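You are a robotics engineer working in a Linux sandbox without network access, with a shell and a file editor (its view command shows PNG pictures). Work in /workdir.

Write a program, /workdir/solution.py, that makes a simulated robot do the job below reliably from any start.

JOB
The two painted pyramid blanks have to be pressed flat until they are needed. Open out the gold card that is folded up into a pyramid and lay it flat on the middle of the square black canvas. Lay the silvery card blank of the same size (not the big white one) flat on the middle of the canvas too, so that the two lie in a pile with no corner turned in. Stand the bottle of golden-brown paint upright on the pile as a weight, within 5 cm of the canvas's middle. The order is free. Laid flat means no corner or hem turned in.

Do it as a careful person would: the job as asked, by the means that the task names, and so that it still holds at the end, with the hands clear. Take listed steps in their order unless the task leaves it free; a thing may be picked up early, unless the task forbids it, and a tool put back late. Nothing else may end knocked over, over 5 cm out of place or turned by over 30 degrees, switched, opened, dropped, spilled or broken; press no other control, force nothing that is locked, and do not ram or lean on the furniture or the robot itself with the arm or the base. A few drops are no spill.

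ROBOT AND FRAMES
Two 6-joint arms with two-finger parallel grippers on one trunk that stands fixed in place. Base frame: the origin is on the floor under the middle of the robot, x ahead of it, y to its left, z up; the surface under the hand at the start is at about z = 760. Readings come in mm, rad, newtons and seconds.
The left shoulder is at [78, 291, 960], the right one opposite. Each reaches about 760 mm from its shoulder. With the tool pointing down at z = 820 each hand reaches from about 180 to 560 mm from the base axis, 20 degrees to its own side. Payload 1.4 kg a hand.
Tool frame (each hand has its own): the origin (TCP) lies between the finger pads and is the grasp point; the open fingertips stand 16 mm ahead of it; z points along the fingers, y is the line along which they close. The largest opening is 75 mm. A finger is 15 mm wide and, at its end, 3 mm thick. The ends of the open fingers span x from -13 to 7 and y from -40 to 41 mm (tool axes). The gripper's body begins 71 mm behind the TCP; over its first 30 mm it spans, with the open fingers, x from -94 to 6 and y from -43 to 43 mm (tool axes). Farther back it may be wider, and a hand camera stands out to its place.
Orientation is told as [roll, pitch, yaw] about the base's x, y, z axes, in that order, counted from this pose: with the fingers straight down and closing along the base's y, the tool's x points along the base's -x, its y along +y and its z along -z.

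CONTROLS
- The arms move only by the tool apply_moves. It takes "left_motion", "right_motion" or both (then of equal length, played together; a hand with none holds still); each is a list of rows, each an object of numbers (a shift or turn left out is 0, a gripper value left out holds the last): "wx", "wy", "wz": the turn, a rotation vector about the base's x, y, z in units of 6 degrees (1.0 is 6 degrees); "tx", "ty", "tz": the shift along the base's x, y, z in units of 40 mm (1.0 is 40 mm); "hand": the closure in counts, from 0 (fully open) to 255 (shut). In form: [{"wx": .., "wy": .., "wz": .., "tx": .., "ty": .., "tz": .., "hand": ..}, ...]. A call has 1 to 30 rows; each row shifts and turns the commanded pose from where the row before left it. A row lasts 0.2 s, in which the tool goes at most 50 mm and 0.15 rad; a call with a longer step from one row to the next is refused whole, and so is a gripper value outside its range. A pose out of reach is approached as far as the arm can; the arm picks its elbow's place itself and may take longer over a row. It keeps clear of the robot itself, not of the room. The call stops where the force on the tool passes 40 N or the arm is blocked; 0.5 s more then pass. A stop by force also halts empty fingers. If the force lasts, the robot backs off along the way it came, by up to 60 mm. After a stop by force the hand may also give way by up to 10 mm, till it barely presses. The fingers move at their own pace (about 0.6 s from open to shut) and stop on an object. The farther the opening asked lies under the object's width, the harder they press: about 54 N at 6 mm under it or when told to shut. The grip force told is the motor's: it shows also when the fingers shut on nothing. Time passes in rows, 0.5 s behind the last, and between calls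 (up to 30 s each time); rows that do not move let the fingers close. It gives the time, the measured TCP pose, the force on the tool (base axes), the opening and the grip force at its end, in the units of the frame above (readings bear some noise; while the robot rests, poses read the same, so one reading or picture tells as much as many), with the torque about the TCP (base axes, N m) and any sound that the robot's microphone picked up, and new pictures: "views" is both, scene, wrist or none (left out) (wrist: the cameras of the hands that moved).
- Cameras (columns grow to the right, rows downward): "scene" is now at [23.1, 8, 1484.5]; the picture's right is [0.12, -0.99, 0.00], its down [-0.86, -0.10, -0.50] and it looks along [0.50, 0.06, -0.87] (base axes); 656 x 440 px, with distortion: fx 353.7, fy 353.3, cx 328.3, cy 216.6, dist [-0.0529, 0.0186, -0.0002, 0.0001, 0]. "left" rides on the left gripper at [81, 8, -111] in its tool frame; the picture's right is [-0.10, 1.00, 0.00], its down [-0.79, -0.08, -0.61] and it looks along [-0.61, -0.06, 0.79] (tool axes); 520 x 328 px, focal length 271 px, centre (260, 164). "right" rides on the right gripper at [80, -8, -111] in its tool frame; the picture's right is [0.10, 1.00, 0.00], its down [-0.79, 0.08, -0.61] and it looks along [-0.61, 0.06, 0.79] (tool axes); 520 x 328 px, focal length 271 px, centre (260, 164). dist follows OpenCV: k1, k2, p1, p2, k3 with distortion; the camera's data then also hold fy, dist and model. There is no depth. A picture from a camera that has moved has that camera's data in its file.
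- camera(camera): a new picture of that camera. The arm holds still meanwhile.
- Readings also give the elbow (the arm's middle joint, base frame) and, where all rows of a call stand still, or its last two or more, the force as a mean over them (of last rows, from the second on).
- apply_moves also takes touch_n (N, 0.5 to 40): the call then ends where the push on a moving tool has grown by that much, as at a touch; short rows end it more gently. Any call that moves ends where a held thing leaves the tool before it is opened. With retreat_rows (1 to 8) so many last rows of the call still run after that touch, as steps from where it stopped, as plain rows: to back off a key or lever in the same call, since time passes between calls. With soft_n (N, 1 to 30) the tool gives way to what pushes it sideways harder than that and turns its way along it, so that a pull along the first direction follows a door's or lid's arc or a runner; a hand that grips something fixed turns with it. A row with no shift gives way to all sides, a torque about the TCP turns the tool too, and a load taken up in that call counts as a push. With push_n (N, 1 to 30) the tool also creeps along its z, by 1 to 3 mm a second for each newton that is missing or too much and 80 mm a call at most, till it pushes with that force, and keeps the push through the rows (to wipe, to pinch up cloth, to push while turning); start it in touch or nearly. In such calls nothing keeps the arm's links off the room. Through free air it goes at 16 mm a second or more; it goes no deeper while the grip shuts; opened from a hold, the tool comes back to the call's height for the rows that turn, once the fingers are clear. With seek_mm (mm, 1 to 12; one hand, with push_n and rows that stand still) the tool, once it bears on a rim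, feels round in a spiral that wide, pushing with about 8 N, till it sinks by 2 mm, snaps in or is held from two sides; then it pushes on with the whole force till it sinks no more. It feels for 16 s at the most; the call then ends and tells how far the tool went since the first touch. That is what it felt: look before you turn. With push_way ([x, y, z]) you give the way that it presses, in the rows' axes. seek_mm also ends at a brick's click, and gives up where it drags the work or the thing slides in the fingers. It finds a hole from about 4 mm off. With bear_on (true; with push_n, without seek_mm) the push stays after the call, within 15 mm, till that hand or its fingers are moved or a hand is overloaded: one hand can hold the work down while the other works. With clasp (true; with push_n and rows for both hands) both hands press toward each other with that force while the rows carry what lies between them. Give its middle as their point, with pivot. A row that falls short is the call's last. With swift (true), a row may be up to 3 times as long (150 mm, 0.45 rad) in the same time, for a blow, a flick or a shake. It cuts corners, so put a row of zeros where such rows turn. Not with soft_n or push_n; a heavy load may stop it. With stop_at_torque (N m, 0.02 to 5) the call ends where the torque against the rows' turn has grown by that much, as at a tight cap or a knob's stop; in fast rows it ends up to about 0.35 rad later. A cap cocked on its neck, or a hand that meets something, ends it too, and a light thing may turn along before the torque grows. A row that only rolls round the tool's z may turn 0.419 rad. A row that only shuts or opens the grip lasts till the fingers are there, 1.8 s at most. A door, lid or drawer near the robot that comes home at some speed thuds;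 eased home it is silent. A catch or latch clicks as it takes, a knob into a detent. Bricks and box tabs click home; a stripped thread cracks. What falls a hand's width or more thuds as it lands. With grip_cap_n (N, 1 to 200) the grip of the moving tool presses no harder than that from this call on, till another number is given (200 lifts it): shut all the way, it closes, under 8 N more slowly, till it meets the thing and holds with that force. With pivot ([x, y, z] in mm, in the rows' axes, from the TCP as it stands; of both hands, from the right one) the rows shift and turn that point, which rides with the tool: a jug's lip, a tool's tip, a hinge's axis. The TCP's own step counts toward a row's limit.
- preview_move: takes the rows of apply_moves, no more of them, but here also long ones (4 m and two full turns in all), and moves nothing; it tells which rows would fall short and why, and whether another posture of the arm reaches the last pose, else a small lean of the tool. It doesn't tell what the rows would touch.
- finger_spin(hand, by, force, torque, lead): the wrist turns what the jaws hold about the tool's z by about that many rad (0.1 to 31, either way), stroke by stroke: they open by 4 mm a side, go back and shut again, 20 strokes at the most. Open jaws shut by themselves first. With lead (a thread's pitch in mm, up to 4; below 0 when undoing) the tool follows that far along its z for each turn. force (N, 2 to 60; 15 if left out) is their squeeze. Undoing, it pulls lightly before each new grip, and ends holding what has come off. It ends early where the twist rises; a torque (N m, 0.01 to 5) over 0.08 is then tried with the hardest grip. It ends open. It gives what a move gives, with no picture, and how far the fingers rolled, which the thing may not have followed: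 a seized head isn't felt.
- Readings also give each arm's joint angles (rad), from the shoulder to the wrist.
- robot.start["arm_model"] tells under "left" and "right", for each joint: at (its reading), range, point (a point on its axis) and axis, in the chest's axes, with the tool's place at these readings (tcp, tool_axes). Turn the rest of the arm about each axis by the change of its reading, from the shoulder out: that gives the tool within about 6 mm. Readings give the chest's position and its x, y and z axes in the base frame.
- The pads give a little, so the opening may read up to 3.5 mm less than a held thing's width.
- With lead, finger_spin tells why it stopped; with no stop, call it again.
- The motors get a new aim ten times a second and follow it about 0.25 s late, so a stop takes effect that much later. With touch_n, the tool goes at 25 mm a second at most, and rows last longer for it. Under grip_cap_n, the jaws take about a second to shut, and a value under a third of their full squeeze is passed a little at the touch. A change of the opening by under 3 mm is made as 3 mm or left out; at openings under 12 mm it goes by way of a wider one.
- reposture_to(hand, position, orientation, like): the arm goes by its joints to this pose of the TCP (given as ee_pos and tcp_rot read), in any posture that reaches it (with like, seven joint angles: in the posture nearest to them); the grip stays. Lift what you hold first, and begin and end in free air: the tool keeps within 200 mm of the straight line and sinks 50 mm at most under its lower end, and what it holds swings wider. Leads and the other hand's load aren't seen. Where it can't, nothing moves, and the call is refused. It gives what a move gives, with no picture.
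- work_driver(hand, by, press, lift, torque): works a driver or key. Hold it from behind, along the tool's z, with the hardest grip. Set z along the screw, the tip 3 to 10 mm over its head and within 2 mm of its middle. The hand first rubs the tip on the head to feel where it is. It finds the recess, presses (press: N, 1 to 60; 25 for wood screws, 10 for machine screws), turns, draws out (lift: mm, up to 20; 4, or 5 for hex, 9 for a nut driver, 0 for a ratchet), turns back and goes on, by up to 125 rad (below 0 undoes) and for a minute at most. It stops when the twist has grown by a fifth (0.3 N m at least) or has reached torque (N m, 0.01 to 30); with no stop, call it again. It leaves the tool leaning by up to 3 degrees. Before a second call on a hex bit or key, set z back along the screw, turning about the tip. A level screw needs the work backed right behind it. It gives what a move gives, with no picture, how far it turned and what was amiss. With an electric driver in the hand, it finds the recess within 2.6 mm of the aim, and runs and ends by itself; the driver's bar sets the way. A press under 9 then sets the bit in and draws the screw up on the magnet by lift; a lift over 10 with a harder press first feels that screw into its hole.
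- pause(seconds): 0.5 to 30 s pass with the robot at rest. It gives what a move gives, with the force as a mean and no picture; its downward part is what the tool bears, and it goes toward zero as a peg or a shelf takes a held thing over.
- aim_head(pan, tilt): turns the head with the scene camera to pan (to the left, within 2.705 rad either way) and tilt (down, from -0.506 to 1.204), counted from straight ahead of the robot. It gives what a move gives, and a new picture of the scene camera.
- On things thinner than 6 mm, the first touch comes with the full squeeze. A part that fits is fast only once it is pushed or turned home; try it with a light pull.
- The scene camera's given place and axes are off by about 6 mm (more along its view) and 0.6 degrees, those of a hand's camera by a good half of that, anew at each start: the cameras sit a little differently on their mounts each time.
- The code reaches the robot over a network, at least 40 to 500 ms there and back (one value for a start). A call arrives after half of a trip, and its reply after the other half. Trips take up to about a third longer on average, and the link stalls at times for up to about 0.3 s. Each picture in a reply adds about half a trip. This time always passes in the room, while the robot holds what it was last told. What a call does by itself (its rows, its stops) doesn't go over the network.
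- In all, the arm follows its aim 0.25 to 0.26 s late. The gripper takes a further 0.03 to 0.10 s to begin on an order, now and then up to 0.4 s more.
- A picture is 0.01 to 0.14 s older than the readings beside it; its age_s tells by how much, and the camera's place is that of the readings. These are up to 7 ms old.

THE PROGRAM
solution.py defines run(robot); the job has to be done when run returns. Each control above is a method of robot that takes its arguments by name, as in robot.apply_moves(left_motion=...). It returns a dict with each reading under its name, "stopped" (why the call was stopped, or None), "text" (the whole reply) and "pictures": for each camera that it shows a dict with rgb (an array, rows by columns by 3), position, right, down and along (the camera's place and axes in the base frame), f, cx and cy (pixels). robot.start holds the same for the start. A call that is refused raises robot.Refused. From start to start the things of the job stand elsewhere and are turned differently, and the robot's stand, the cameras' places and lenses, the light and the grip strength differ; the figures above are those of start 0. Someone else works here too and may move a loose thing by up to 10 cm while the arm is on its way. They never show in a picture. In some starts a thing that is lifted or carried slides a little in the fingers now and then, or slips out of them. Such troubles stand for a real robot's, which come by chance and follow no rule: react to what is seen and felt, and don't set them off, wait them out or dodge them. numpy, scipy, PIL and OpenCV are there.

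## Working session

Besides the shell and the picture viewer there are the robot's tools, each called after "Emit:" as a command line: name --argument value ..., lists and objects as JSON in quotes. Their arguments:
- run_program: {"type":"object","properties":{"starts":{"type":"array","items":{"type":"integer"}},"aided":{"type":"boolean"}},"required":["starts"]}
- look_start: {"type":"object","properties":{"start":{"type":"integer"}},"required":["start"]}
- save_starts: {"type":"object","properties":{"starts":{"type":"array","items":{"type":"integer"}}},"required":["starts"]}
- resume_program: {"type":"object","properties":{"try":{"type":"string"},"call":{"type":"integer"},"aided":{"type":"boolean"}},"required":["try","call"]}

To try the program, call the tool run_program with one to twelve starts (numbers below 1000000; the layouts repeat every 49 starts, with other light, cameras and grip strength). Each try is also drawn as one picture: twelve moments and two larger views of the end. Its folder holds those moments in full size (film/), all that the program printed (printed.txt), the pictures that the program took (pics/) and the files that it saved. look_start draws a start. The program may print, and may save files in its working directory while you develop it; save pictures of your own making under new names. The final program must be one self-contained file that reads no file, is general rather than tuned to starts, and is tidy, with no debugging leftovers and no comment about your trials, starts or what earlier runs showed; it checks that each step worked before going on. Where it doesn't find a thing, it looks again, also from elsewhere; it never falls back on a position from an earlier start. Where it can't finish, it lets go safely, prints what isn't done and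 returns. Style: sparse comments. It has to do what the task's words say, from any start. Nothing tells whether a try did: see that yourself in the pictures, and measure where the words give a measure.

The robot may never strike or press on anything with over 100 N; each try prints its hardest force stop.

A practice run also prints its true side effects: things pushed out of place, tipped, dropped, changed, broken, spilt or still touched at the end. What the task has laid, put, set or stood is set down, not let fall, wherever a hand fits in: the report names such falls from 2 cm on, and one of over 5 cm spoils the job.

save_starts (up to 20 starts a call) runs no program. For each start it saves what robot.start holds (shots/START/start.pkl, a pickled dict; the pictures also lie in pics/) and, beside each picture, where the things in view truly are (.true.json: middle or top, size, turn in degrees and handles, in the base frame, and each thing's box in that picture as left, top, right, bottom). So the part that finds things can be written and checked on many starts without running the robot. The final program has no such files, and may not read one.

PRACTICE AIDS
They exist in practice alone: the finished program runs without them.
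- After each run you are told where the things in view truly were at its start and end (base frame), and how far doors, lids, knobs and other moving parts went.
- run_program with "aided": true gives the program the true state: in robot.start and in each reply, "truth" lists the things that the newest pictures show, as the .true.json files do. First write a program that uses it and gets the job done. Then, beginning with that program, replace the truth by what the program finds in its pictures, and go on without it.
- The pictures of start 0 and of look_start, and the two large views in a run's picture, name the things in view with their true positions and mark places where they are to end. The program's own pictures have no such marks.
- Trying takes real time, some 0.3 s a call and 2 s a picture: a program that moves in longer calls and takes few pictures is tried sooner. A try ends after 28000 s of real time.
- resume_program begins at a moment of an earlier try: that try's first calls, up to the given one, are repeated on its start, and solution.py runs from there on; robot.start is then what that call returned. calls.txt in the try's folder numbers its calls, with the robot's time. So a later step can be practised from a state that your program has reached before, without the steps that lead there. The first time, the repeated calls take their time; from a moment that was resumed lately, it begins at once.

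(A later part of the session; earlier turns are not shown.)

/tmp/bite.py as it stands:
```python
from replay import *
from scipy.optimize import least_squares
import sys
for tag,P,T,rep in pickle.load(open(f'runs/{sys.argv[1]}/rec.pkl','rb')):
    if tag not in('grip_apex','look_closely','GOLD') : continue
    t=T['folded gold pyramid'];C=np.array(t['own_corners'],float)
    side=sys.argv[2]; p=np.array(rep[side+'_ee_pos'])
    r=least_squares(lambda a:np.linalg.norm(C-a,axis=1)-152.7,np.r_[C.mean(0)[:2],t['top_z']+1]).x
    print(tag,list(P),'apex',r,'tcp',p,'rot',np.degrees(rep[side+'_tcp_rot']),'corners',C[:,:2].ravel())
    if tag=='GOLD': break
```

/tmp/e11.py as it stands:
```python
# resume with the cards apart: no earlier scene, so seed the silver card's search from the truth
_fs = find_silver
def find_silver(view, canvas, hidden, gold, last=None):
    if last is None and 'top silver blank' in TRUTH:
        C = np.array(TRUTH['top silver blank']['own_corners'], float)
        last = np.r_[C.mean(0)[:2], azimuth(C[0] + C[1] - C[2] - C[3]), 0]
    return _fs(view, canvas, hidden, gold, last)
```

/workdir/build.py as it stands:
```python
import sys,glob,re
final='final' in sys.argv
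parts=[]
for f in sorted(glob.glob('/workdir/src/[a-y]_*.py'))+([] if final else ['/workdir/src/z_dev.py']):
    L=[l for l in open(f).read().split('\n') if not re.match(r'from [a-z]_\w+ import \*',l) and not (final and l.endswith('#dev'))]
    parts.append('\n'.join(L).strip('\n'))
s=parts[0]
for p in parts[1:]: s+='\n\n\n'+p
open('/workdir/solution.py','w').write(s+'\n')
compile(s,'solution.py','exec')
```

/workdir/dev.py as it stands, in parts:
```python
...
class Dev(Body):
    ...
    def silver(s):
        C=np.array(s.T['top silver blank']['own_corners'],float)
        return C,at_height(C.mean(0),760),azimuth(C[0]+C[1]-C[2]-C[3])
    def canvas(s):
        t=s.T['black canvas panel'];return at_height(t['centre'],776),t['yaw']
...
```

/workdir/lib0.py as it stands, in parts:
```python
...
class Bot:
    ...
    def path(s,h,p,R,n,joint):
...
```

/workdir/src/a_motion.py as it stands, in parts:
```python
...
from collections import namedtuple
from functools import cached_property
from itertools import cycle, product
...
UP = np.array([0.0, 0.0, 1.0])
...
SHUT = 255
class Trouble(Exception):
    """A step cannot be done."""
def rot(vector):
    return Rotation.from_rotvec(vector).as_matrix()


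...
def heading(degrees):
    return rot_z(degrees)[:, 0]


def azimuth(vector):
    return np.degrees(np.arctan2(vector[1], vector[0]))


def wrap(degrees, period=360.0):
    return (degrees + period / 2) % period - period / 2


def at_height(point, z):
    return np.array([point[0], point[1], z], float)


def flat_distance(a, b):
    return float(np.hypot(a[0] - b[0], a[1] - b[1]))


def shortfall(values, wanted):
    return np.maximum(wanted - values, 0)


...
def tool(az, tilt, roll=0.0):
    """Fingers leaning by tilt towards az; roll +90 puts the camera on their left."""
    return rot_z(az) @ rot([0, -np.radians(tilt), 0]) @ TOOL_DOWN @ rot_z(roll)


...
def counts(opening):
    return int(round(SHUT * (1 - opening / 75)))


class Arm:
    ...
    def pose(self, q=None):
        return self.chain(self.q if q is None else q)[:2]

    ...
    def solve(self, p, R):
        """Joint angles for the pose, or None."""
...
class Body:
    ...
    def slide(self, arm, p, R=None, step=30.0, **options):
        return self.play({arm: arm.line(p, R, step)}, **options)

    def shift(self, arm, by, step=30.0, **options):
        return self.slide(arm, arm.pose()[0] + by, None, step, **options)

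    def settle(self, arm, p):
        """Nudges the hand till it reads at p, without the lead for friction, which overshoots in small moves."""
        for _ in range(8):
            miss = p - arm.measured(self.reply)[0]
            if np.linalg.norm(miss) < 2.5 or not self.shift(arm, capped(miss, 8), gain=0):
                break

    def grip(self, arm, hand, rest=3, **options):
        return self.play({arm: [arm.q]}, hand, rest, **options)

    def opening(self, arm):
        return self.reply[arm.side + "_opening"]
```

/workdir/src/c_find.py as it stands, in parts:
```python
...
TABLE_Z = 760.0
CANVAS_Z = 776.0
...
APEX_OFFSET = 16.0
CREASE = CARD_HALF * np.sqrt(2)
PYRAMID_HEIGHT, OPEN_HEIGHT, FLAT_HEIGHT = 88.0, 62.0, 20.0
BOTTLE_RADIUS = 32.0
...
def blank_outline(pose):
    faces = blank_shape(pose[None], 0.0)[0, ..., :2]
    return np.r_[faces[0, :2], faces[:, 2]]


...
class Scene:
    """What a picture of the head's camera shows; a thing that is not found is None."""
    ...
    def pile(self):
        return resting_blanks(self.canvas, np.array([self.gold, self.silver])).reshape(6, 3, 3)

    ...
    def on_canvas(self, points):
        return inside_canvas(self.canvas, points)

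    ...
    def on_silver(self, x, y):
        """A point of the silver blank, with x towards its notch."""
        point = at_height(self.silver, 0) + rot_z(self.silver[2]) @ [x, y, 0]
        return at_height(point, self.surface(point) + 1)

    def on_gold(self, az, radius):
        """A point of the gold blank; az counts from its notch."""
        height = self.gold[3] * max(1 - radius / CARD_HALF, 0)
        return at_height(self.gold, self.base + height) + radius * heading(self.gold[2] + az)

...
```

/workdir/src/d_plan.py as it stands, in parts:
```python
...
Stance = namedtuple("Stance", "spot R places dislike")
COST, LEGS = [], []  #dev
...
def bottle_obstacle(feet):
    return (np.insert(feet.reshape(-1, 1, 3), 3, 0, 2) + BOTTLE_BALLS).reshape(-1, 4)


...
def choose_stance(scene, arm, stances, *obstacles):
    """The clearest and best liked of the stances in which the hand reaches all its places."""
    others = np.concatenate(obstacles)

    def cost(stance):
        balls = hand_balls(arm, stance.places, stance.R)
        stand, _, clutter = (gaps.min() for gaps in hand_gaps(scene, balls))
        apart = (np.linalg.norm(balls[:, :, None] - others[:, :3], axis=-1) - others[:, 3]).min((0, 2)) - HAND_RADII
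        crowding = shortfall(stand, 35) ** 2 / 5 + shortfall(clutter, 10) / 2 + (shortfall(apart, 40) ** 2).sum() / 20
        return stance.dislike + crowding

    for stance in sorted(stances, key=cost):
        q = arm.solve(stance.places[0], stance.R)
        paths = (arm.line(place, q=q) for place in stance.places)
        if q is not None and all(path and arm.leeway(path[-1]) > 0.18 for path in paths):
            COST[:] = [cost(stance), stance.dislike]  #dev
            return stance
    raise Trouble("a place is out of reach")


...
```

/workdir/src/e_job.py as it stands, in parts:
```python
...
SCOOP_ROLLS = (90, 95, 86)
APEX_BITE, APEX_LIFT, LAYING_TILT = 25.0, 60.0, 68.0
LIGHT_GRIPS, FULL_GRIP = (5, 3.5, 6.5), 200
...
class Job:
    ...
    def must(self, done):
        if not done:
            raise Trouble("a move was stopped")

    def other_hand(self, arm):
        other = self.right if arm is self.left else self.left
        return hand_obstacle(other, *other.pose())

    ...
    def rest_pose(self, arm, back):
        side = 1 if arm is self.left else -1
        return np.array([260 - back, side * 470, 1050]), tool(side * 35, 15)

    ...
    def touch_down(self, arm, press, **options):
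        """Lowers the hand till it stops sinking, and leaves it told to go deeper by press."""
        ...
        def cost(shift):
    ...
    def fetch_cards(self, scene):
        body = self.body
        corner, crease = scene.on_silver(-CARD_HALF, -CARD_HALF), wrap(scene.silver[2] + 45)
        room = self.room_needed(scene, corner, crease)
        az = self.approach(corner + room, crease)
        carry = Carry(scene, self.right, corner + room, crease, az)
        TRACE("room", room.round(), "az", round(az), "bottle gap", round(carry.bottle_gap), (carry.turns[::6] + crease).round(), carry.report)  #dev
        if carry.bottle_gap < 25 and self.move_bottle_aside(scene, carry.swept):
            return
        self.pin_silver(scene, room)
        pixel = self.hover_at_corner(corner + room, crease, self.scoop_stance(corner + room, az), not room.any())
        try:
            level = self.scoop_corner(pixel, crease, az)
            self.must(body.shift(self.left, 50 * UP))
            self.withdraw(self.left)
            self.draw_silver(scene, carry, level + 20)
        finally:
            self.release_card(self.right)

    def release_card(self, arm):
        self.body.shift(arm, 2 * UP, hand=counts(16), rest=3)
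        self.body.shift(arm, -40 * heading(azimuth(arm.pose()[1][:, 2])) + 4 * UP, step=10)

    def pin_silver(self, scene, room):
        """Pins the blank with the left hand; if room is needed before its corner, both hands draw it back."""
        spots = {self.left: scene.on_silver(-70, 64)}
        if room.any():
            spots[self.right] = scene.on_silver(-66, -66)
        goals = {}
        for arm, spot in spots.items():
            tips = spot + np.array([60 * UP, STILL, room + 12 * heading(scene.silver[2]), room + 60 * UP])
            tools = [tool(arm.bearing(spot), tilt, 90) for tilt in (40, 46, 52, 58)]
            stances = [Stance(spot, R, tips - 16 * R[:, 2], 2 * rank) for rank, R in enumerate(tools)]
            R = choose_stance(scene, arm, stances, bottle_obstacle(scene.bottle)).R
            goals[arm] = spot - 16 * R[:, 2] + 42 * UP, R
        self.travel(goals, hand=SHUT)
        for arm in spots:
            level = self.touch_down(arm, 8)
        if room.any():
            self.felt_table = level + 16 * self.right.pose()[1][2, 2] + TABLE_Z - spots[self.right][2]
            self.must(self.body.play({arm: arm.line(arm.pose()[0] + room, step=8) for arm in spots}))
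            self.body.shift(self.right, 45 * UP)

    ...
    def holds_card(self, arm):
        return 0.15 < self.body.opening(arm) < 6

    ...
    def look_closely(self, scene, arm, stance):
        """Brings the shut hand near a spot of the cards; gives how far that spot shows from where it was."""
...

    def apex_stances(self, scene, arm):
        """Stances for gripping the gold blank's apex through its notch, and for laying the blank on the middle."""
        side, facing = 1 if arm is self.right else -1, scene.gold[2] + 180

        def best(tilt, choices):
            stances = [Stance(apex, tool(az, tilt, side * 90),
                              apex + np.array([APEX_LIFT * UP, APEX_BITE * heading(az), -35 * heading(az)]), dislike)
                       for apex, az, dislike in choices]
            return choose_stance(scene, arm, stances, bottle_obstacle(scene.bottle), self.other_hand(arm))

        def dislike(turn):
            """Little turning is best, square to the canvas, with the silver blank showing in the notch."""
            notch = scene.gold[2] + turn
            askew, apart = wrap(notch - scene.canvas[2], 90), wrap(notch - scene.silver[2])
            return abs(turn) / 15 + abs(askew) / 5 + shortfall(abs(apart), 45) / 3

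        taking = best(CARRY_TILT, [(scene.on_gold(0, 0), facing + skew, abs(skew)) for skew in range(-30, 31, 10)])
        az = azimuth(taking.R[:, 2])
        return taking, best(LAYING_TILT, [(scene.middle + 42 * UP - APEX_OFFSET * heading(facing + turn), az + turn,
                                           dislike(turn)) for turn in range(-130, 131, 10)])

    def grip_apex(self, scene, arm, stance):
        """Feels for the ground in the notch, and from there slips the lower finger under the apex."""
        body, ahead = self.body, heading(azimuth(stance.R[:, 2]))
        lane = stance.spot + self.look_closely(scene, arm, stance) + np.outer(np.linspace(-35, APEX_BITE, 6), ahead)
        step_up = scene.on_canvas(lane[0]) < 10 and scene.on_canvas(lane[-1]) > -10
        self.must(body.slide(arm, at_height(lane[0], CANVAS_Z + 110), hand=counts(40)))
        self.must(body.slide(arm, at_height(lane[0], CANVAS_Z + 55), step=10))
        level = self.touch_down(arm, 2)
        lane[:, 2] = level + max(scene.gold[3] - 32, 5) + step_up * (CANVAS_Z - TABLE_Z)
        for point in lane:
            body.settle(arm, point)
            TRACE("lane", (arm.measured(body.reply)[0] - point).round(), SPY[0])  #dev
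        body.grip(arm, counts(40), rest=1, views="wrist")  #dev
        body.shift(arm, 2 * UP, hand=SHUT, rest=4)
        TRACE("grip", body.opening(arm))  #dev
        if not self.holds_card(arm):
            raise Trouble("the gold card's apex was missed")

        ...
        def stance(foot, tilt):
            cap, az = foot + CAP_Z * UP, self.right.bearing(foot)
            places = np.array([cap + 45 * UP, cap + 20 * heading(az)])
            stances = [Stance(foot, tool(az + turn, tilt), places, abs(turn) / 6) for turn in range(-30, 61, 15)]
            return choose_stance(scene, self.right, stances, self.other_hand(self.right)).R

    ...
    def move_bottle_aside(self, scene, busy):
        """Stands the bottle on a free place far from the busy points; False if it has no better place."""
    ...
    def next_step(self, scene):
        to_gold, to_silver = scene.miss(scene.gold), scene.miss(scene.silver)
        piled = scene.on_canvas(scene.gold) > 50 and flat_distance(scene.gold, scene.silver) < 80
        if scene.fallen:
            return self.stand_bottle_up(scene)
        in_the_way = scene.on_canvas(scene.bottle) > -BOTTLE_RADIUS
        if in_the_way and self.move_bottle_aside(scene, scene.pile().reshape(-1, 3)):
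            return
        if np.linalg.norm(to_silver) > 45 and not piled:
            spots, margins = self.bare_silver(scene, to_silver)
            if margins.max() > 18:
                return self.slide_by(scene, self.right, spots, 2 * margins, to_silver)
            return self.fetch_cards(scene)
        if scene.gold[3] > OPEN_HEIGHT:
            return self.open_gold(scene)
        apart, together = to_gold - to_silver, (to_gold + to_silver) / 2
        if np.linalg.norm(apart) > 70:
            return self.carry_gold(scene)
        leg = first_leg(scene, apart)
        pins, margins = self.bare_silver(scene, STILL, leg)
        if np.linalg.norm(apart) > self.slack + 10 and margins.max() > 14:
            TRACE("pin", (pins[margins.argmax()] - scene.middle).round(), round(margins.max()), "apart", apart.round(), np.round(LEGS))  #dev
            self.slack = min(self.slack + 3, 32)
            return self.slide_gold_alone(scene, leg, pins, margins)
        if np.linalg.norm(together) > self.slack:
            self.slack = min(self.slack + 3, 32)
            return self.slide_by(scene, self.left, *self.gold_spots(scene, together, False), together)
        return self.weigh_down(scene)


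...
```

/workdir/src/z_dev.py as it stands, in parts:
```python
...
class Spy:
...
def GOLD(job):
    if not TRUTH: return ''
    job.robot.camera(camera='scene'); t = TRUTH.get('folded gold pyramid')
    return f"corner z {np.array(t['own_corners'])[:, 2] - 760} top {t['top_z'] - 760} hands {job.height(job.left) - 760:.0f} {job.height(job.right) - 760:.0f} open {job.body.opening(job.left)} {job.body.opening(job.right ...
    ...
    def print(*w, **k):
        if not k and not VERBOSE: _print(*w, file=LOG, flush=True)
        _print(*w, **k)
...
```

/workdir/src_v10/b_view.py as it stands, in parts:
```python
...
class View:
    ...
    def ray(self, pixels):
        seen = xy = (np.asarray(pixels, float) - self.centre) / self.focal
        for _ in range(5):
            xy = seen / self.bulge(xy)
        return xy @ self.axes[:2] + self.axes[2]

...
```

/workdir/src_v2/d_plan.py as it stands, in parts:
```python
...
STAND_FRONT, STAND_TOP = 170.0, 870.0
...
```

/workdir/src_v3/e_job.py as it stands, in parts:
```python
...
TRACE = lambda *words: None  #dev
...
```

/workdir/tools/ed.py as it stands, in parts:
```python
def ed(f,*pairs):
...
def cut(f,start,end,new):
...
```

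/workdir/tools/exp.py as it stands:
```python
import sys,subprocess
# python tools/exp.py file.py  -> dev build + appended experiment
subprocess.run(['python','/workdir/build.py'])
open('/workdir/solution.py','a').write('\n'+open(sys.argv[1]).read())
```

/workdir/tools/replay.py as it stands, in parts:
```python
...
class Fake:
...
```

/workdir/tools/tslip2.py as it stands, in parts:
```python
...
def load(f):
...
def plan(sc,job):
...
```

View /workdir/view/a.png

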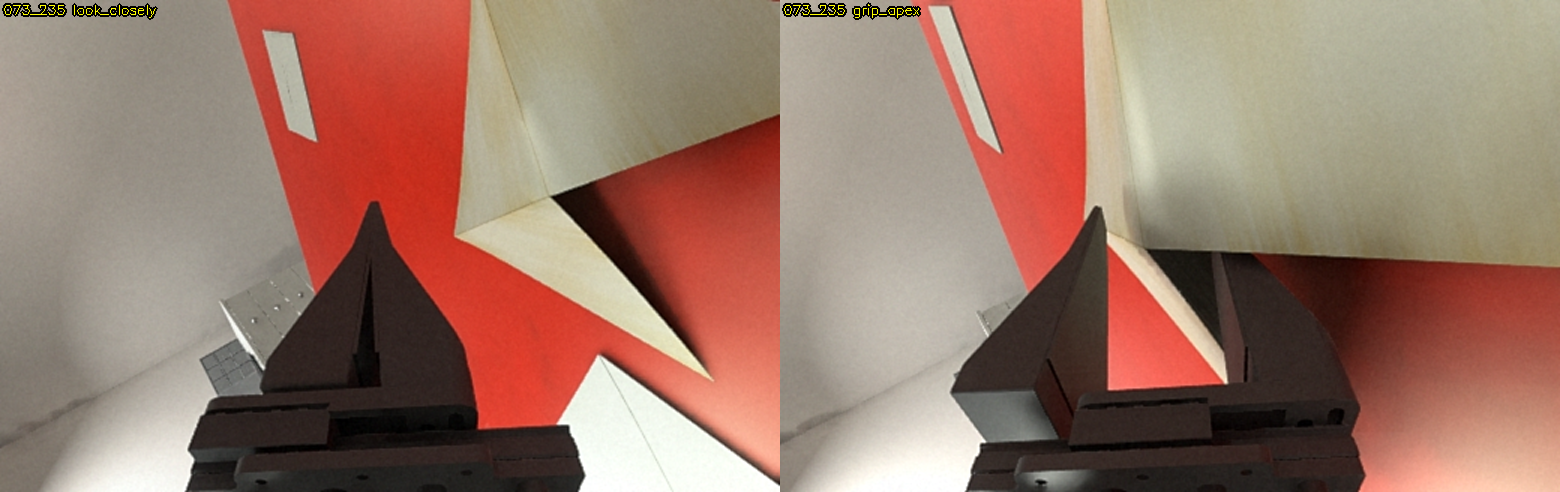

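```bash
cd /workdir
python - <<'E'
import sys; sys.path.insert(0,'tools')
from ed import ed, cut
f='src/e_job.py'
ed(f,"APEX_BITE, APEX_LIFT, LAYING_TILT = 25.0, 60.0, 68.0","APEX_OPENING, APEX_BITE, APEX_LIFT, LAYING_TILT = 60.0, 15.0, 50.0, 68.0")
ed(f,"scene.on_silver(-70, 64)","scene.on_silver(-68, 50)")
ed(f,"at_height(lane[0], CANVAS_Z + 110), hand=counts(40)))","at_height(lane[0], CANVAS_Z + 110), hand=counts(APEX_OPENING)))")
ed(f,"at_height(lane[0], CANVAS_Z + 55), step=10))","at_height(lane[0], CANVAS_Z + 62), step=10))")
ed(f,"level + max(scene.gold[3] - 32, 5) + step_up","level + 4 + step_up")
ed(f,"body.grip(arm, counts(40), rest=1, views=\"wrist\")  #dev","body.grip(arm, counts(APEX_OPENING), rest=1, views=\"wrist\")  #dev")
ed(f,"""        finally:
            self.release_card(arm)

    # The bottle""","""        finally:
            body.grip(arm, counts(30))
            body.shift(arm, -55 * arm.pose()[1][:, 2], step=10)

    # The bottle""")
ed(f,"""        finally:
            self.release_card(self.right)

    def release_card(self, arm):
        self.body.shift(arm, 2 * UP, hand=counts(16), rest=3)
        self.body.shift(arm, -40 * heading(azimuth(arm.pose()[1][:, 2])) + 4 * UP, step=10)
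""","""        finally:
            body.shift(self.right, 2 * UP, hand=counts(16), rest=3)
            body.shift(self.right, -40 * heading(azimuth(self.right.pose()[1][:, 2])) + 4 * UP, step=10)
""")
E
grep -n "release_card" src/*.py; python tools/exp.py /tmp/e11.py; grep -n "def fetch_cards" -A22 src_v10/e_job.py | tail -8
```

```text
src/e_job.py:179:            self.release_card(self.right)
src/e_job.py:181:    def release_card(self, arm):
src/e_job.py:433:            self.release_card(arm)
176-            self.draw_silver(scene, carry, level + 20)
177-        finally:
178-            body.shift(self.right, 2 * UP, hand=counts(16), rest=3)
179-            body.shift(self.right, -40 * heading(azimuth(self.right.pose()[1][:, 2])) + 4 * UP, step=10)
180-
181-    def pin_silver(self, scene, room):
182-        """Pins the blank with the left hand; if room is needed before its corner, both hands draw it back."""
183-        spots = {self.left: scene.on_silver(-70, 64)}Traceback (most recent call last):
  File "<stdin>", line 4, in <module>
  File "/workdir/tools/ed.py", line 2, in ed
    f='/workdir/src/'+f;s=open(f).read()
                          ~~~~^^^
FileNotFoundError: [Errno 2] No such file or directory: '/workdir/src/src/e_job.py'
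```

Emit:
resume_program --try "072_start235" --call 64 --aided true

```text
start 235: the program ran to its end; ended at 300 s after 90 calls; force stops 0; side effects: none; picture: runs/074_start235/film.png
truly, at the start (base frame, mm): folded gold pyramid middle [676.0, 92.0, 792.0], its own corners [[553.0, 100.0, 767.0], [553.0, 91.0, 767.0], [739.0, -18.0, 762.0], [745.0, 198.0, 762.0]], 73% lying open; middle of the canvas top [275.0, 16.0, 775.0], turned 180.0 degrees; top silver blank middle [622.0, 89.0, 764.0], its own corners [[724.0, -49.0, 764.0], [778.0, 160.0, 761.0], [565.0, 214.0, 767.0], [508.0, 9.0, 766.0]], 100% lying open; gold paint bottle middle [449.0, -318.0, 807.0], turned -121.0 degrees; black canvas panel middle [275.0, 16.0, 768.0], turned 180.0 degrees; gold paint cap middle [449.0, -318.0, 849.0], turned -121.0 degrees; dial middle [240.0, -520.0, 808.0], turned to 0.0 degrees (shut 0.0, open 355.0); kitchen timer middle [240.0, -520.0, 777.0], turned 100.0 degrees; dish of gold paint middle [540.0, -430.0, 774.0], turned 90.0 degrees
truly, at the end (base frame, mm): folded gold pyramid middle [305.0, 242.0, 768.0], its own corners [[444.0, 336.0, 761.0], [236.0, 395.0, 760.0], [178.0, 188.0, 764.0], [385.0, 130.0, 782.0]], 100% lying open; middle of the canvas top [275.0, 16.0, 775.0], turned 180.0 degrees; top silver blank middle [281.0, 8.0, 777.0], its own corners [[418.0, 110.0, 777.0], [208.0, 163.0, 777.0], [156.0, -50.0, 779.0], [362.0, -107.0, 779.0]], 100% lying open; gold paint bottle middle [449.0, -318.0, 807.0], turned -121.0 degrees; dial middle [240.0, -520.0, 808.0], turned to 0.0 degrees (shut 0.0, open 355.0); kitchen timer middle [240.0, -520.0, 777.0], turned 100.0 degrees; small spray bottle middle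 [260.0, -670.0, 872.0], turned 110.0 degrees; brush rinsing jar middle [400.0, -550.0, 807.0], turned 90.0 degrees; gold paint cap middle [449.0, -318.0, 849.0], turned -121.0 degrees; dish of gold paint middle [540.0, -430.0, 774.0], turned 90.0 degrees; big white pyramid blank middle [514.0, 386.0, 761.0], its own corners [[376.0, 544.0, 762.0], [311.0, 284.0, 761.0], [606.0, 237.0, 764.0], [648.0, 496.0, 765.0]], 100% lying open; dish of white glue middle [465.0, 675.0, 774.0], turned 90.0 degrees; sponge middle [500.0, -660.0, 775.0]
truly, parts that move: dial turns from 0 (shut) to 355 (open) degrees: 0 at the start, 0 to 0 on the way, 0 at the end
Trouble: a place is out of reach
Trouble: a place is out of reach
Trouble: a place is out of reach
Trouble: a place is out of reach
Trouble: a place is out of reach
Trouble: a place is out of reach
Trouble: a place is out of reach
Trouble: a place is out of reach
Not done: the gold card is not on the canvas's middle; the bottle does not stand on the canvas's middle
```

```bash
cd /workdir && python - <<'E'
import sys; sys.path.insert(0,'tools')
from ed import ed, cut
f='e_job.py'
ed(f,"APEX_BITE, APEX_LIFT, LAYING_TILT = 25.0, 60.0, 68.0","APEX_OPENING, APEX_BITE, APEX_LIFT, LAYING_TILT = 60.0, 15.0, 50.0, 68.0")
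ed(f,"scene.on_silver(-70, 64)","scene.on_silver(-68, 50)")
ed(f,"at_height(lane[0], CANVAS_Z + 110), hand=counts(40)))","at_height(lane[0], CANVAS_Z + 110), hand=counts(APEX_OPENING)))")
ed(f,"at_height(lane[0], CANVAS_Z + 55), step=10))","at_height(lane[0], CANVAS_Z + 62), step=10))")
ed(f,"level + max(scene.gold[3] - 32, 5) + step_up","level + 4 + step_up")
ed(f,"body.grip(arm, counts(40), rest=1, views=\"wrist\")  #dev","body.grip(arm, counts(APEX_OPENING), rest=1, views=\"wrist\")  #dev")
ed(f,"""        finally:
            self.release_card(arm)

    # The bottle""","""        finally:
            body.grip(arm, counts(30))
            body.shift(arm, -55 * arm.pose()[1][:, 2], step=10)

    # The bottle""")
ed(f,"""        finally:
            self.release_card(self.right)

    def release_card(self, arm):
        self.body.shift(arm, 2 * UP, hand=counts(16), rest=3)
        self.body.shift(arm, -40 * heading(azimuth(arm.pose()[1][:, 2])) + 4 * UP, step=10)
""","""        finally:
            body.shift(self.right, 2 * UP, hand=counts(16), rest=3)
            body.shift(self.right, -40 * heading(azimuth(self.right.pose()[1][:, 2])) + 4 * UP, step=10)
""")
E
grep -n "release_card\|APEX_OPENING\|-68, 50" src/*.py; python tools/exp.py /tmp/e11.py; grep -c APEX_OPENING solution.py
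```

```text
src/e_job.py:7:APEX_OPENING, APEX_BITE, APEX_LIFT, LAYING_TILT = 60.0, 15.0, 50.0, 68.0
src/e_job.py:184:        spots = {self.left: scene.on_silver(-68, 50)}
src/e_job.py:395:        self.must(body.slide(arm, at_height(lane[0], CANVAS_Z + 110), hand=counts(APEX_OPENING)))
src/e_job.py:402:        body.grip(arm, counts(APEX_OPENING), rest=1, views="wrist")  #dev
3
```

Emit:
resume_program --try "072_start235" --call 64 --aided true

```text
start 235: the program ran to its end; ended at 277 s after 73 calls; force stops 0; side effects: folded blank is still touched; picture: runs/075_start235/film.png
truly, at the start (base frame, mm): folded gold pyramid middle [676.0, 92.0, 792.0], its own corners [[553.0, 100.0, 767.0], [553.0, 91.0, 767.0], [739.0, -18.0, 762.0], [745.0, 198.0, 762.0]], 73% lying open; middle of the canvas top [275.0, 16.0, 775.0], turned 180.0 degrees; top silver blank middle [622.0, 89.0, 764.0], its own corners [[724.0, -49.0, 764.0], [778.0, 160.0, 761.0], [565.0, 214.0, 767.0], [508.0, 9.0, 766.0]], 100% lying open; gold paint bottle middle [449.0, -318.0, 807.0], turned -121.0 degrees; black canvas panel middle [275.0, 16.0, 768.0], turned 180.0 degrees; gold paint cap middle [449.0, -318.0, 849.0], turned -121.0 degrees; dial middle [240.0, -520.0, 808.0], turned to 0.0 degrees (shut 0.0, open 355.0); kitchen timer middle [240.0, -520.0, 777.0], turned 100.0 degrees; dish of gold paint middle [540.0, -430.0, 774.0], turned 90.0 degrees
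truly, at the end (base frame, mm): folded gold pyramid middle [265.0, 2.0, 785.0], its own corners [[428.0, 35.0, 779.0], [260.0, 169.0, 776.0], [160.0, 11.0, 852.0], [294.0, -133.0, 779.0]], 100% lying open; middle of the canvas top [275.0, 16.0, 775.0], turned 180.0 degrees; top silver blank middle [285.0, 9.0, 777.0], its own corners [[411.0, 125.0, 777.0], [196.0, 156.0, 777.0], [167.0, -61.0, 781.0], [377.0, -96.0, 779.0]], 100% lying open; gold paint bottle middle [285.0, 9.0, 824.0], turned -62.0 degrees; dial middle [240.0, -520.0, 808.0], turned to 0.0 degrees (shut 0.0, open 355.0); kitchen timer middle [240.0, -520.0, 777.0], turned 100.0 degrees; small spray bottle middle [260.0, -670.0, 872.0], turned 110.0 degrees; brush rinsing jar middle [400.0, -550.0, 807.0], turned 90.0 degrees; dish of gold paint middle [540.0, -430.0, 774.0], turned 90.0 degrees; big white pyramid blank middle [514.0, 386.0, 761.0], its own corners [[375.0, 544.0, 762.0], [311.0, 284.0, 761.0], [606.0, 236.0, 764.0], [648.0, 495.0, 765.0]], 100% lying open; dish of white glue middle [465.0, 675.0, 774.0], turned 90.0 degrees; sponge middle [500.0, -660.0, 775.0]
truly, parts that move: dial turns from 0 (shut) to 355 (open) degrees: 0 at the start, 0 to 0 on the way, 0 at the end
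Done.
```

```bash
cd /workdir && cat runs/075_start235/log.txt | cut -c1-260; PYTHONPATH=$PYTHONPATH:tools python /tmp/bite.py 075_start235 left; ls runs/075_start235/film
```

```text
[3] LOOK can [275.   9.  -1.] sil [11, 12, 77, 0] gold [370, 86, 175, 37] bot [181, -336, 760] [0.62 0.86 0.93 0.86]
    TRUE 
carry gold left -5 -125 [22. 22.]
gold shift left stance 15 55 [17.  9.  2.] spot [370.  86.] cost [22. 22.] 0.6
touch left tip z 797 lag -3 held 6 now 0.1
lane [ 0.  0. -2.] 16
lane [-2.  0.  1.] 17
lane [ 0.  1. -0.] 19
lane [-1.  0. -1.] 20
lane [-1.  0. -1.] 22
lane [-2. -0.  0.] 23
grip 1.5
lifted corner z [111. 160.  40.   0.] top 160.0 hands 106 290 open 1.5 15.5
over corner z [105. 152.  86.  46.] top 152.0 hands 109 290 open 1.5 15.5
down corner z [ 50.  94. 115.  18.] top 115.0 hands 57 290 open 1.5 15.5
[36] LOOK can [275.   9.  -1.] sil [9, 14, 76, 0] gold [2, 5, 43, 11] bot [180, -335, 760] [0.59 0.86 0.59 0.66]
    TRUE can [275  16] sil [12 15] c9 az 77 top 21 open 1.0 gold [2 4] c19 az 43 top 111 open 1.0 w [514 386] bot [ 174 -334] z 0.0 tilt 0
gold shift left stance -65 58 [  6. -13.  10.] spot [-47.  58.] cost [266. 121.] 0.41
touch left tip z 779 lag -1 held 11 now 0.3
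mount [-1.8  3.8 -0.1]
bottle tilt 30 miss [-7.  8. 59.] 0.79
bottle tilt 30 miss [ 3.  2. 37.] 0.78
bottle tilt 30 miss [ 4.  1. 27.] 0.79
bottle tilt 30 miss [2. 0. 1.] 0.79
cap 35.9
bottle over 35.9 sag 7 9 true z 32.0 tilt 2 at [  3. -15.]
touch right tip z 872 lag -6 held 9 now 0.2
[73] LOOK can [274.   8.  -1.] sil [13, 15, 83, 0] gold [3, 4, 52, 9] bot [11, -7, 778] [0.59 0.7  0.7  0.68 0.62]
    TRUE can [275  16] sil [14 16] c12 az 82 top 21 open 1.0 gold [3 2] c17 az 54 top 92 open 1.0 w [514 386] bot [10 -7] z 17.0 tilt 1
Done.
look_closely ['left'] apex [643.8 100.6 797.1] tcp [625.   49.4 940.8] rot [-54.5   0.4  85.6] corners [541. 207. 522.  16. 736. -16. 756. 199.]
grip_apex ['left'] apex [679.2 105.2 797.8] tcp [674.8 103.  810.6] rot [-55.1   0.6  85.6] corners [605. 233. 541.  52. 740. -30. 812. 173.]
GOLD ['scene'] apex [690.2 103.4 850. ] tcp [675.8 104.1 865.6] rot [-54.4   0.5  85.7] corners [634. 244. 567.  47. 724. -37. 799. 161.]
00_146s.png
01_150s.png
02_150s.png
03_169s.png
04_186s.png
05_195s.png
06_206s.png
07_218s.png
08_246s.png
09_269s.png
10_276s.png
11_277s.png
```

View /workdir/runs/075_start235/film.png

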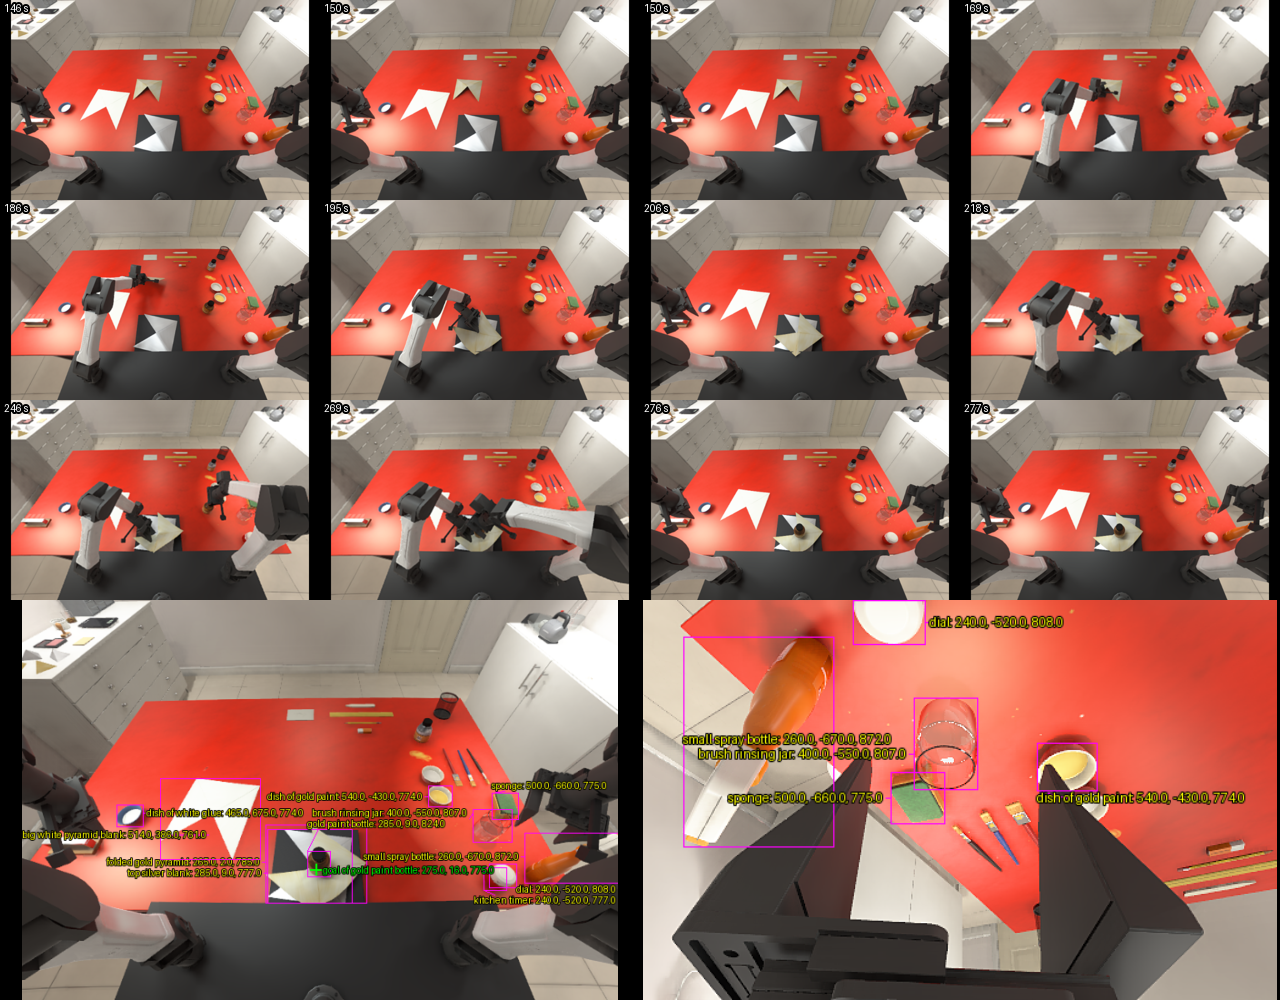

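```bash
cd /workdir && python tools/rec.py 075 'grip_apex' left 1 2.5
```

```text
(no output)
```

View /workdir/view/a.png

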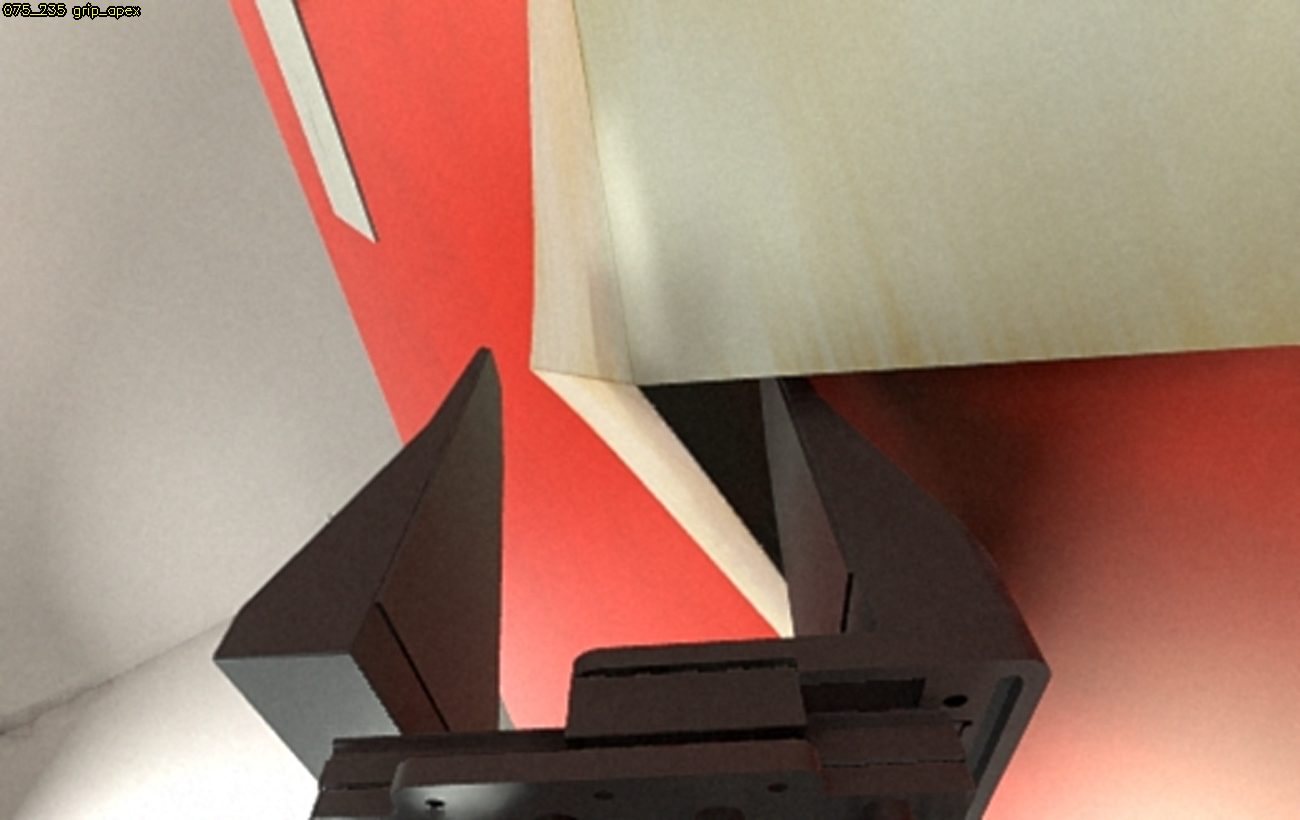

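```bash
cd /workdir && python - <<'E'
import numpy as np
o=np.array([81,8,-111.]);r=np.array([-.1,1,0]);d=np.array([-.79,-.08,-.61]);a=np.array([-.61,-.06,.79])
def hit(px,y):
    u,v=np.array(px)/2.5; ray=a+r*(u-260)/271+d*(v-164)/271
    return (o+ray*(y-o[1])/ray[1]).round()
for px in ((487,350),(497,375),(503,450),(503,550),(500,690),(380,600),(430,480),(443,725)): print('upper',px,hit(px,-30))
for px in ((762,380),(770,470),(788,570),(792,630),(850,572),(780,380),(845,630)): print('lower',px,hit(px,30))
E
python - <<'E'
import cv2
im=cv2.imread('/workdir/runs/075_start235/film/04_186s.png'); print(im.shape)
cv2.imwrite('/workdir/view/a.png',cv2.resize(im[90:260,170:400],None,fx=4,fy=4,interpolation=cv2.INTER_CUBIC))
E
```

```text
upper (487, 350) [ 14. -30.  -2.]
upper (497, 375) [  7. -30.  -0.]
upper (503, 450) [ -5. -30.  -9.]
upper (503, 550) [-16. -30. -25.]
upper (500, 690) [-29. -30. -46.]
upper (380, 600) [ 18. -30. -62.]
upper (430, 480) [ 17. -30. -41.]
upper (443, 725) [ -8. -30. -63.]
lower (762, 380) [-39.  30.  54.]
lower (770, 470) [-58.  30.  36.]
lower (788, 570) [-63.  30.   3.]
lower (792, 630) [-77.  30.  -6.]
lower (850, 572) [ -3.  30. -45.]
lower (780, 380) [-16.  30.  22.]
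lower (845, 630) [-17.  30. -46.]
(400, 640, 3)
```

```bash
cd /workdir
python - <<'E'
import sys; sys.path.insert(0,'tools')
from ed import ed, cut
f='e_job.py'
ed(f,"APEX_OPENING, APEX_BITE, APEX_LIFT, LAYING_TILT = 60.0, 15.0, 50.0, 68.0","APEX_OPENING, APEX_BITE, APEX_LIFT, APEX_TILT = 54.0, 32.0, 45.0, 68.0\nFINGER_TIP, FINGER_SLANT = np.array([-3.0, 0.0, 16.0]), rot([0, -0.28, 0])")
cut(f,"    def apex_stances(self","    # The bottle\n",'''    def apex_stances(self, scene, arm, roll):
        """Stances for gripping the gold blank's apex through its notch, and for laying the blank on the middle."""
        def best(choices):
            stances = []
            for apex, az, dislike in choices:
                R = tool(az, APEX_TILT, roll) @ FINGER_SLANT
                tips = apex + np.array([APEX_LIFT * UP, APEX_BITE * heading(az), -30 * heading(az)])
                stances.append(Stance(apex, R, tips - R @ FINGER_TIP, dislike))
            return choose_stance(scene, arm, stances, bottle_obstacle(scene.bottle), self.other_hand(arm))

        def laying(turn):
            """Best square to the canvas, clear of the robot's stand, and with the silver blank showing in the notch."""
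            notch = scene.gold[2] + turn
            apex = scene.middle + 36 * UP + APEX_OFFSET * heading(notch)
            aside = shortfall(blank_outline(np.r_[apex[:2], notch, 0])[:, 0].min(), STAND_FRONT + 8)
            askew, apart = wrap(notch - scene.canvas[2], 90), wrap(notch - scene.silver[2])
            dislike = abs(turn) / 15 + abs(askew) / 5 + shortfall(abs(apart), 30) / 3 + aside / 2
            return apex + [aside, 0, 0], scene.gold[2] + 180 + turn, dislike

        taking = best([(scene.on_gold(0, 0), scene.gold[2] + 180, 0)])
        return taking, best(map(laying, range(-130, 131, 10)))

    def grip_apex(self, scene, arm, stance):
        """Feels for the ground in the notch, and from there slips the lower finger under the apex."""
        body, ahead = self.body, heading(scene.gold[2] + 180)
        apex = stance.spot + self.look_closely(scene, arm, stance)
        tips = apex + np.outer(np.linspace(-25, APEX_BITE, 6), ahead)
        step_up = scene.on_canvas(tips[0]) < 20 and scene.on_canvas(tips[-1]) > -10
        lane = tips - stance.R @ FINGER_TIP
        self.must(body.slide(arm, at_height(lane[0], CANVAS_Z + 110), hand=counts(APEX_OPENING)))
        self.must(body.slide(arm, at_height(lane[0], CANVAS_Z + 60), step=10))
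        lane[:, 2] = self.touch_down(arm, 2) + 4 + step_up * (CANVAS_Z - TABLE_Z)
        for point in lane:
            body.settle(arm, point)
        body.grip(arm, counts(APEX_OPENING), rest=1, views="wrist")  #dev
        body.shift(arm, 2 * UP, hand=SHUT, rest=4)
        TRACE("grip", body.opening(arm))  #dev
        if not self.holds_card(arm):
            raise Trouble("the gold card's apex was missed")

    def carry_gold(self, scene):
        """Lifts the gold blank onto the middle by its apex; False if no hand can."""
        body, plans = self.body, []
        for arm, roll in product((self.left, self.right), (90, -90)):
            with suppress(Trouble):
                plans.append((arm, *self.apex_stances(scene, arm, roll)))
                TRACE("plan", arm.side, roll, round(azimuth(plans[-1][2].R[:, 2])), [round(s.dislike) for s in plans[-1][1:]])  #dev
        if not plans:
            return False
        arm, taking, laying = min(plans, key=lambda plan: plan[1].dislike + plan[2].dislike)
        way = np.linspace(taking.spot, laying.spot, 12)
        near = min(flat_distance(apex, scene.bottle) for apex in way) < CREASE + BOTTLE_RADIUS
        if near and self.move_bottle_aside(scene, np.r_[way, scene.pile().reshape(-1, 3)]):
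            return True
        try:
            self.grip_apex(scene, arm, taking)
            goal = laying.places[1]
            self.must(body.slide(arm, at_height(arm.pose()[0], goal[2] + APEX_LIFT), step=12))
            TRACE("lifted", GOLD(self))  #dev
            self.must(body.slide(arm, goal + APEX_LIFT * UP, laying.R, step=20))
            TRACE("over", GOLD(self))  #dev
            if not self.holds_card(arm):
                raise Trouble("the gold card was not brought all the way")
            self.must(body.slide(arm, goal, step=8))
            TRACE("down", GOLD(self))  #dev
            scene.gold[:3] = at_height(laying.spot, azimuth(laying.R @ taking.R.T @ heading(scene.gold[2])))
        finally:
            body.grip(arm, counts(30))
            body.shift(arm, -60 * arm.pose()[1] @ FINGER_SLANT[2], step=10)
        return True

''')
ed(f,"""        if np.linalg.norm(apart) > 70:
            return self.carry_gold(scene)
""","""        if np.linalg.norm(apart) > 70 and scene.gold[3] > FLAT_HEIGHT and self.carry_gold(scene):
            return
""")
ed('a_motion.py',"from functools import","from contextlib import suppress\nfrom functools import")
ed('d_plan.py','''            COST[:] = [cost(stance), stance.dislike]  #dev
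            return stance
''','''            COST[:] = [cost(stance), stance.dislike]  #dev
            return stance._replace(dislike=cost(stance))
''')
E
cat tools/ed.py; grep -n "# The bottle" src/e_job.py; cat > /tmp/t1.py <<'E'
from replay import *
import e_job
e_job.TRACE=print
for run,idx,n in (('075_start235',0,235),):
    R=[r for r in pickle.load(open(f'runs/{run}/rec.pkl','rb')) if r[0]=='survey']
    tag,P,T,rep=R[idx]; p=dict(P['scene'],rgb=cv2.imdecode(P['scene']['rgb'],1))
    class L: pass
    last=L(); last.canvas=last.gold=None; last.silver=np.array([286,21,77,0.]); last.twist=0
    s=Scene(p,last); j=Job(Fake(n))
    for a in (j.left,j.right): a.q=a.solve(*j.rest_pose(a,0))
    print(s.gold,s.silver)
    for arm,roll in product((j.left,j.right),(90,-90)):
        try:
            t,l=j.apex_stances(s,arm,roll); print(arm.side,roll,round(t.dislike),round(l.dislike),round(azimuth(l.R[:,2])),(l.spot-s.middle).round())
        except Trouble as e: print(arm.side,roll,e)
E
PYTHONPATH=$PYTHONPATH:tools python /tmp/t1.py
```

```text
def ed(f,*pairs):
    f='/workdir/src/'+f;s=open(f).read()
    for a,b in zip(pairs[::2],pairs[1::2]):
        assert s.count(a)==1,(s.count(a),a)
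        s=s.replace(a,b)
    open(f,'w').write(s)
def cut(f,start,end,new):
    f='/workdir/src/'+f;s=open(f).read();i=s.index(start);j=s.index(end,i+1) if end else len(s)
    open(f,'w').write(s[:i]+new+s[j:])
441:    # The bottle
[645.   95.4 175.5  36.8] [286.1  21.5  77.3   0. ]
left 90 17 1163 8 [47. -7. 36.]
left -90 27 40 -107 [53. 13. 36.]
right 90 a place is out of reach
right -90 27 1162 -7 [46.  7. 36.]
```

```bash
cd /workdir && python tools/exp.py /tmp/e11.py; grep -c FINGER_SLANT solution.py
```

```text
3
```

Emit:
resume_program --try "072_start235" --call 64 --aided true

```text
start 235: the program ran to its end; ended at 313 s after 95 calls; force stops 0; side effects: none; picture: runs/076_start235/film.png
truly, at the start (base frame, mm): folded gold pyramid middle [676.0, 92.0, 792.0], its own corners [[553.0, 100.0, 767.0], [553.0, 91.0, 767.0], [739.0, -18.0, 762.0], [745.0, 198.0, 762.0]], 73% lying open; middle of the canvas top [275.0, 16.0, 775.0], turned 180.0 degrees; top silver blank middle [622.0, 89.0, 764.0], its own corners [[724.0, -49.0, 764.0], [778.0, 160.0, 761.0], [565.0, 214.0, 767.0], [508.0, 9.0, 766.0]], 100% lying open; gold paint bottle middle [449.0, -318.0, 807.0], turned -121.0 degrees; black canvas panel middle [275.0, 16.0, 768.0], turned 180.0 degrees; gold paint cap middle [449.0, -318.0, 849.0], turned -121.0 degrees; dial middle [240.0, -520.0, 808.0], turned to 0.0 degrees (shut 0.0, open 355.0); kitchen timer middle [240.0, -520.0, 777.0], turned 100.0 degrees; dish of gold paint middle [540.0, -430.0, 774.0], turned 90.0 degrees
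truly, at the end (base frame, mm): folded gold pyramid middle [288.0, 3.0, 777.0], its own corners [[452.0, 41.0, 777.0], [279.0, 171.0, 776.0], [150.0, -2.0, 782.0], [322.0, -131.0, 781.0]], 100% lying open; middle of the canvas top [275.0, 16.0, 775.0], turned 180.0 degrees; top silver blank middle [266.0, 11.0, 777.0], its own corners [[408.0, 106.0, 777.0], [201.0, 169.0, 778.0], [139.0, -41.0, 780.0], [341.0, -108.0, 778.0]], 100% lying open; gold paint bottle middle [290.0, 6.0, 824.0], turned -63.0 degrees; dial middle [240.0, -520.0, 808.0], turned to 0.0 degrees (shut 0.0, open 355.0); kitchen timer middle [240.0, -520.0, 777.0], turned 100.0 degrees; small spray bottle middle [260.0, -670.0, 872.0], turned 110.0 degrees; brush rinsing jar middle [400.0, -550.0, 807.0], turned 90.0 degrees; dish of gold paint middle [540.0, -430.0, 774.0], turned 90.0 degrees; big white pyramid blank middle [514.0, 386.0, 761.0], its own corners [[375.0, 544.0, 762.0], [311.0, 284.0, 761.0], [606.0, 236.0, 764.0], [648.0, 495.0, 765.0]], 100% lying open; dish of white glue middle [465.0, 675.0, 774.0], turned 90.0 degrees; sponge middle [500.0, -660.0, 775.0]
truly, parts that move: dial turns from 0 (shut) to 355 (open) degrees: 0 at the start, 0 to 0 on the way, 0 at the end; small spray bottle trigger turns from 0 (shut) to 20 (open) degrees: -0 at the start, -0 to -0 on the way, -0 at the end
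Done.
```

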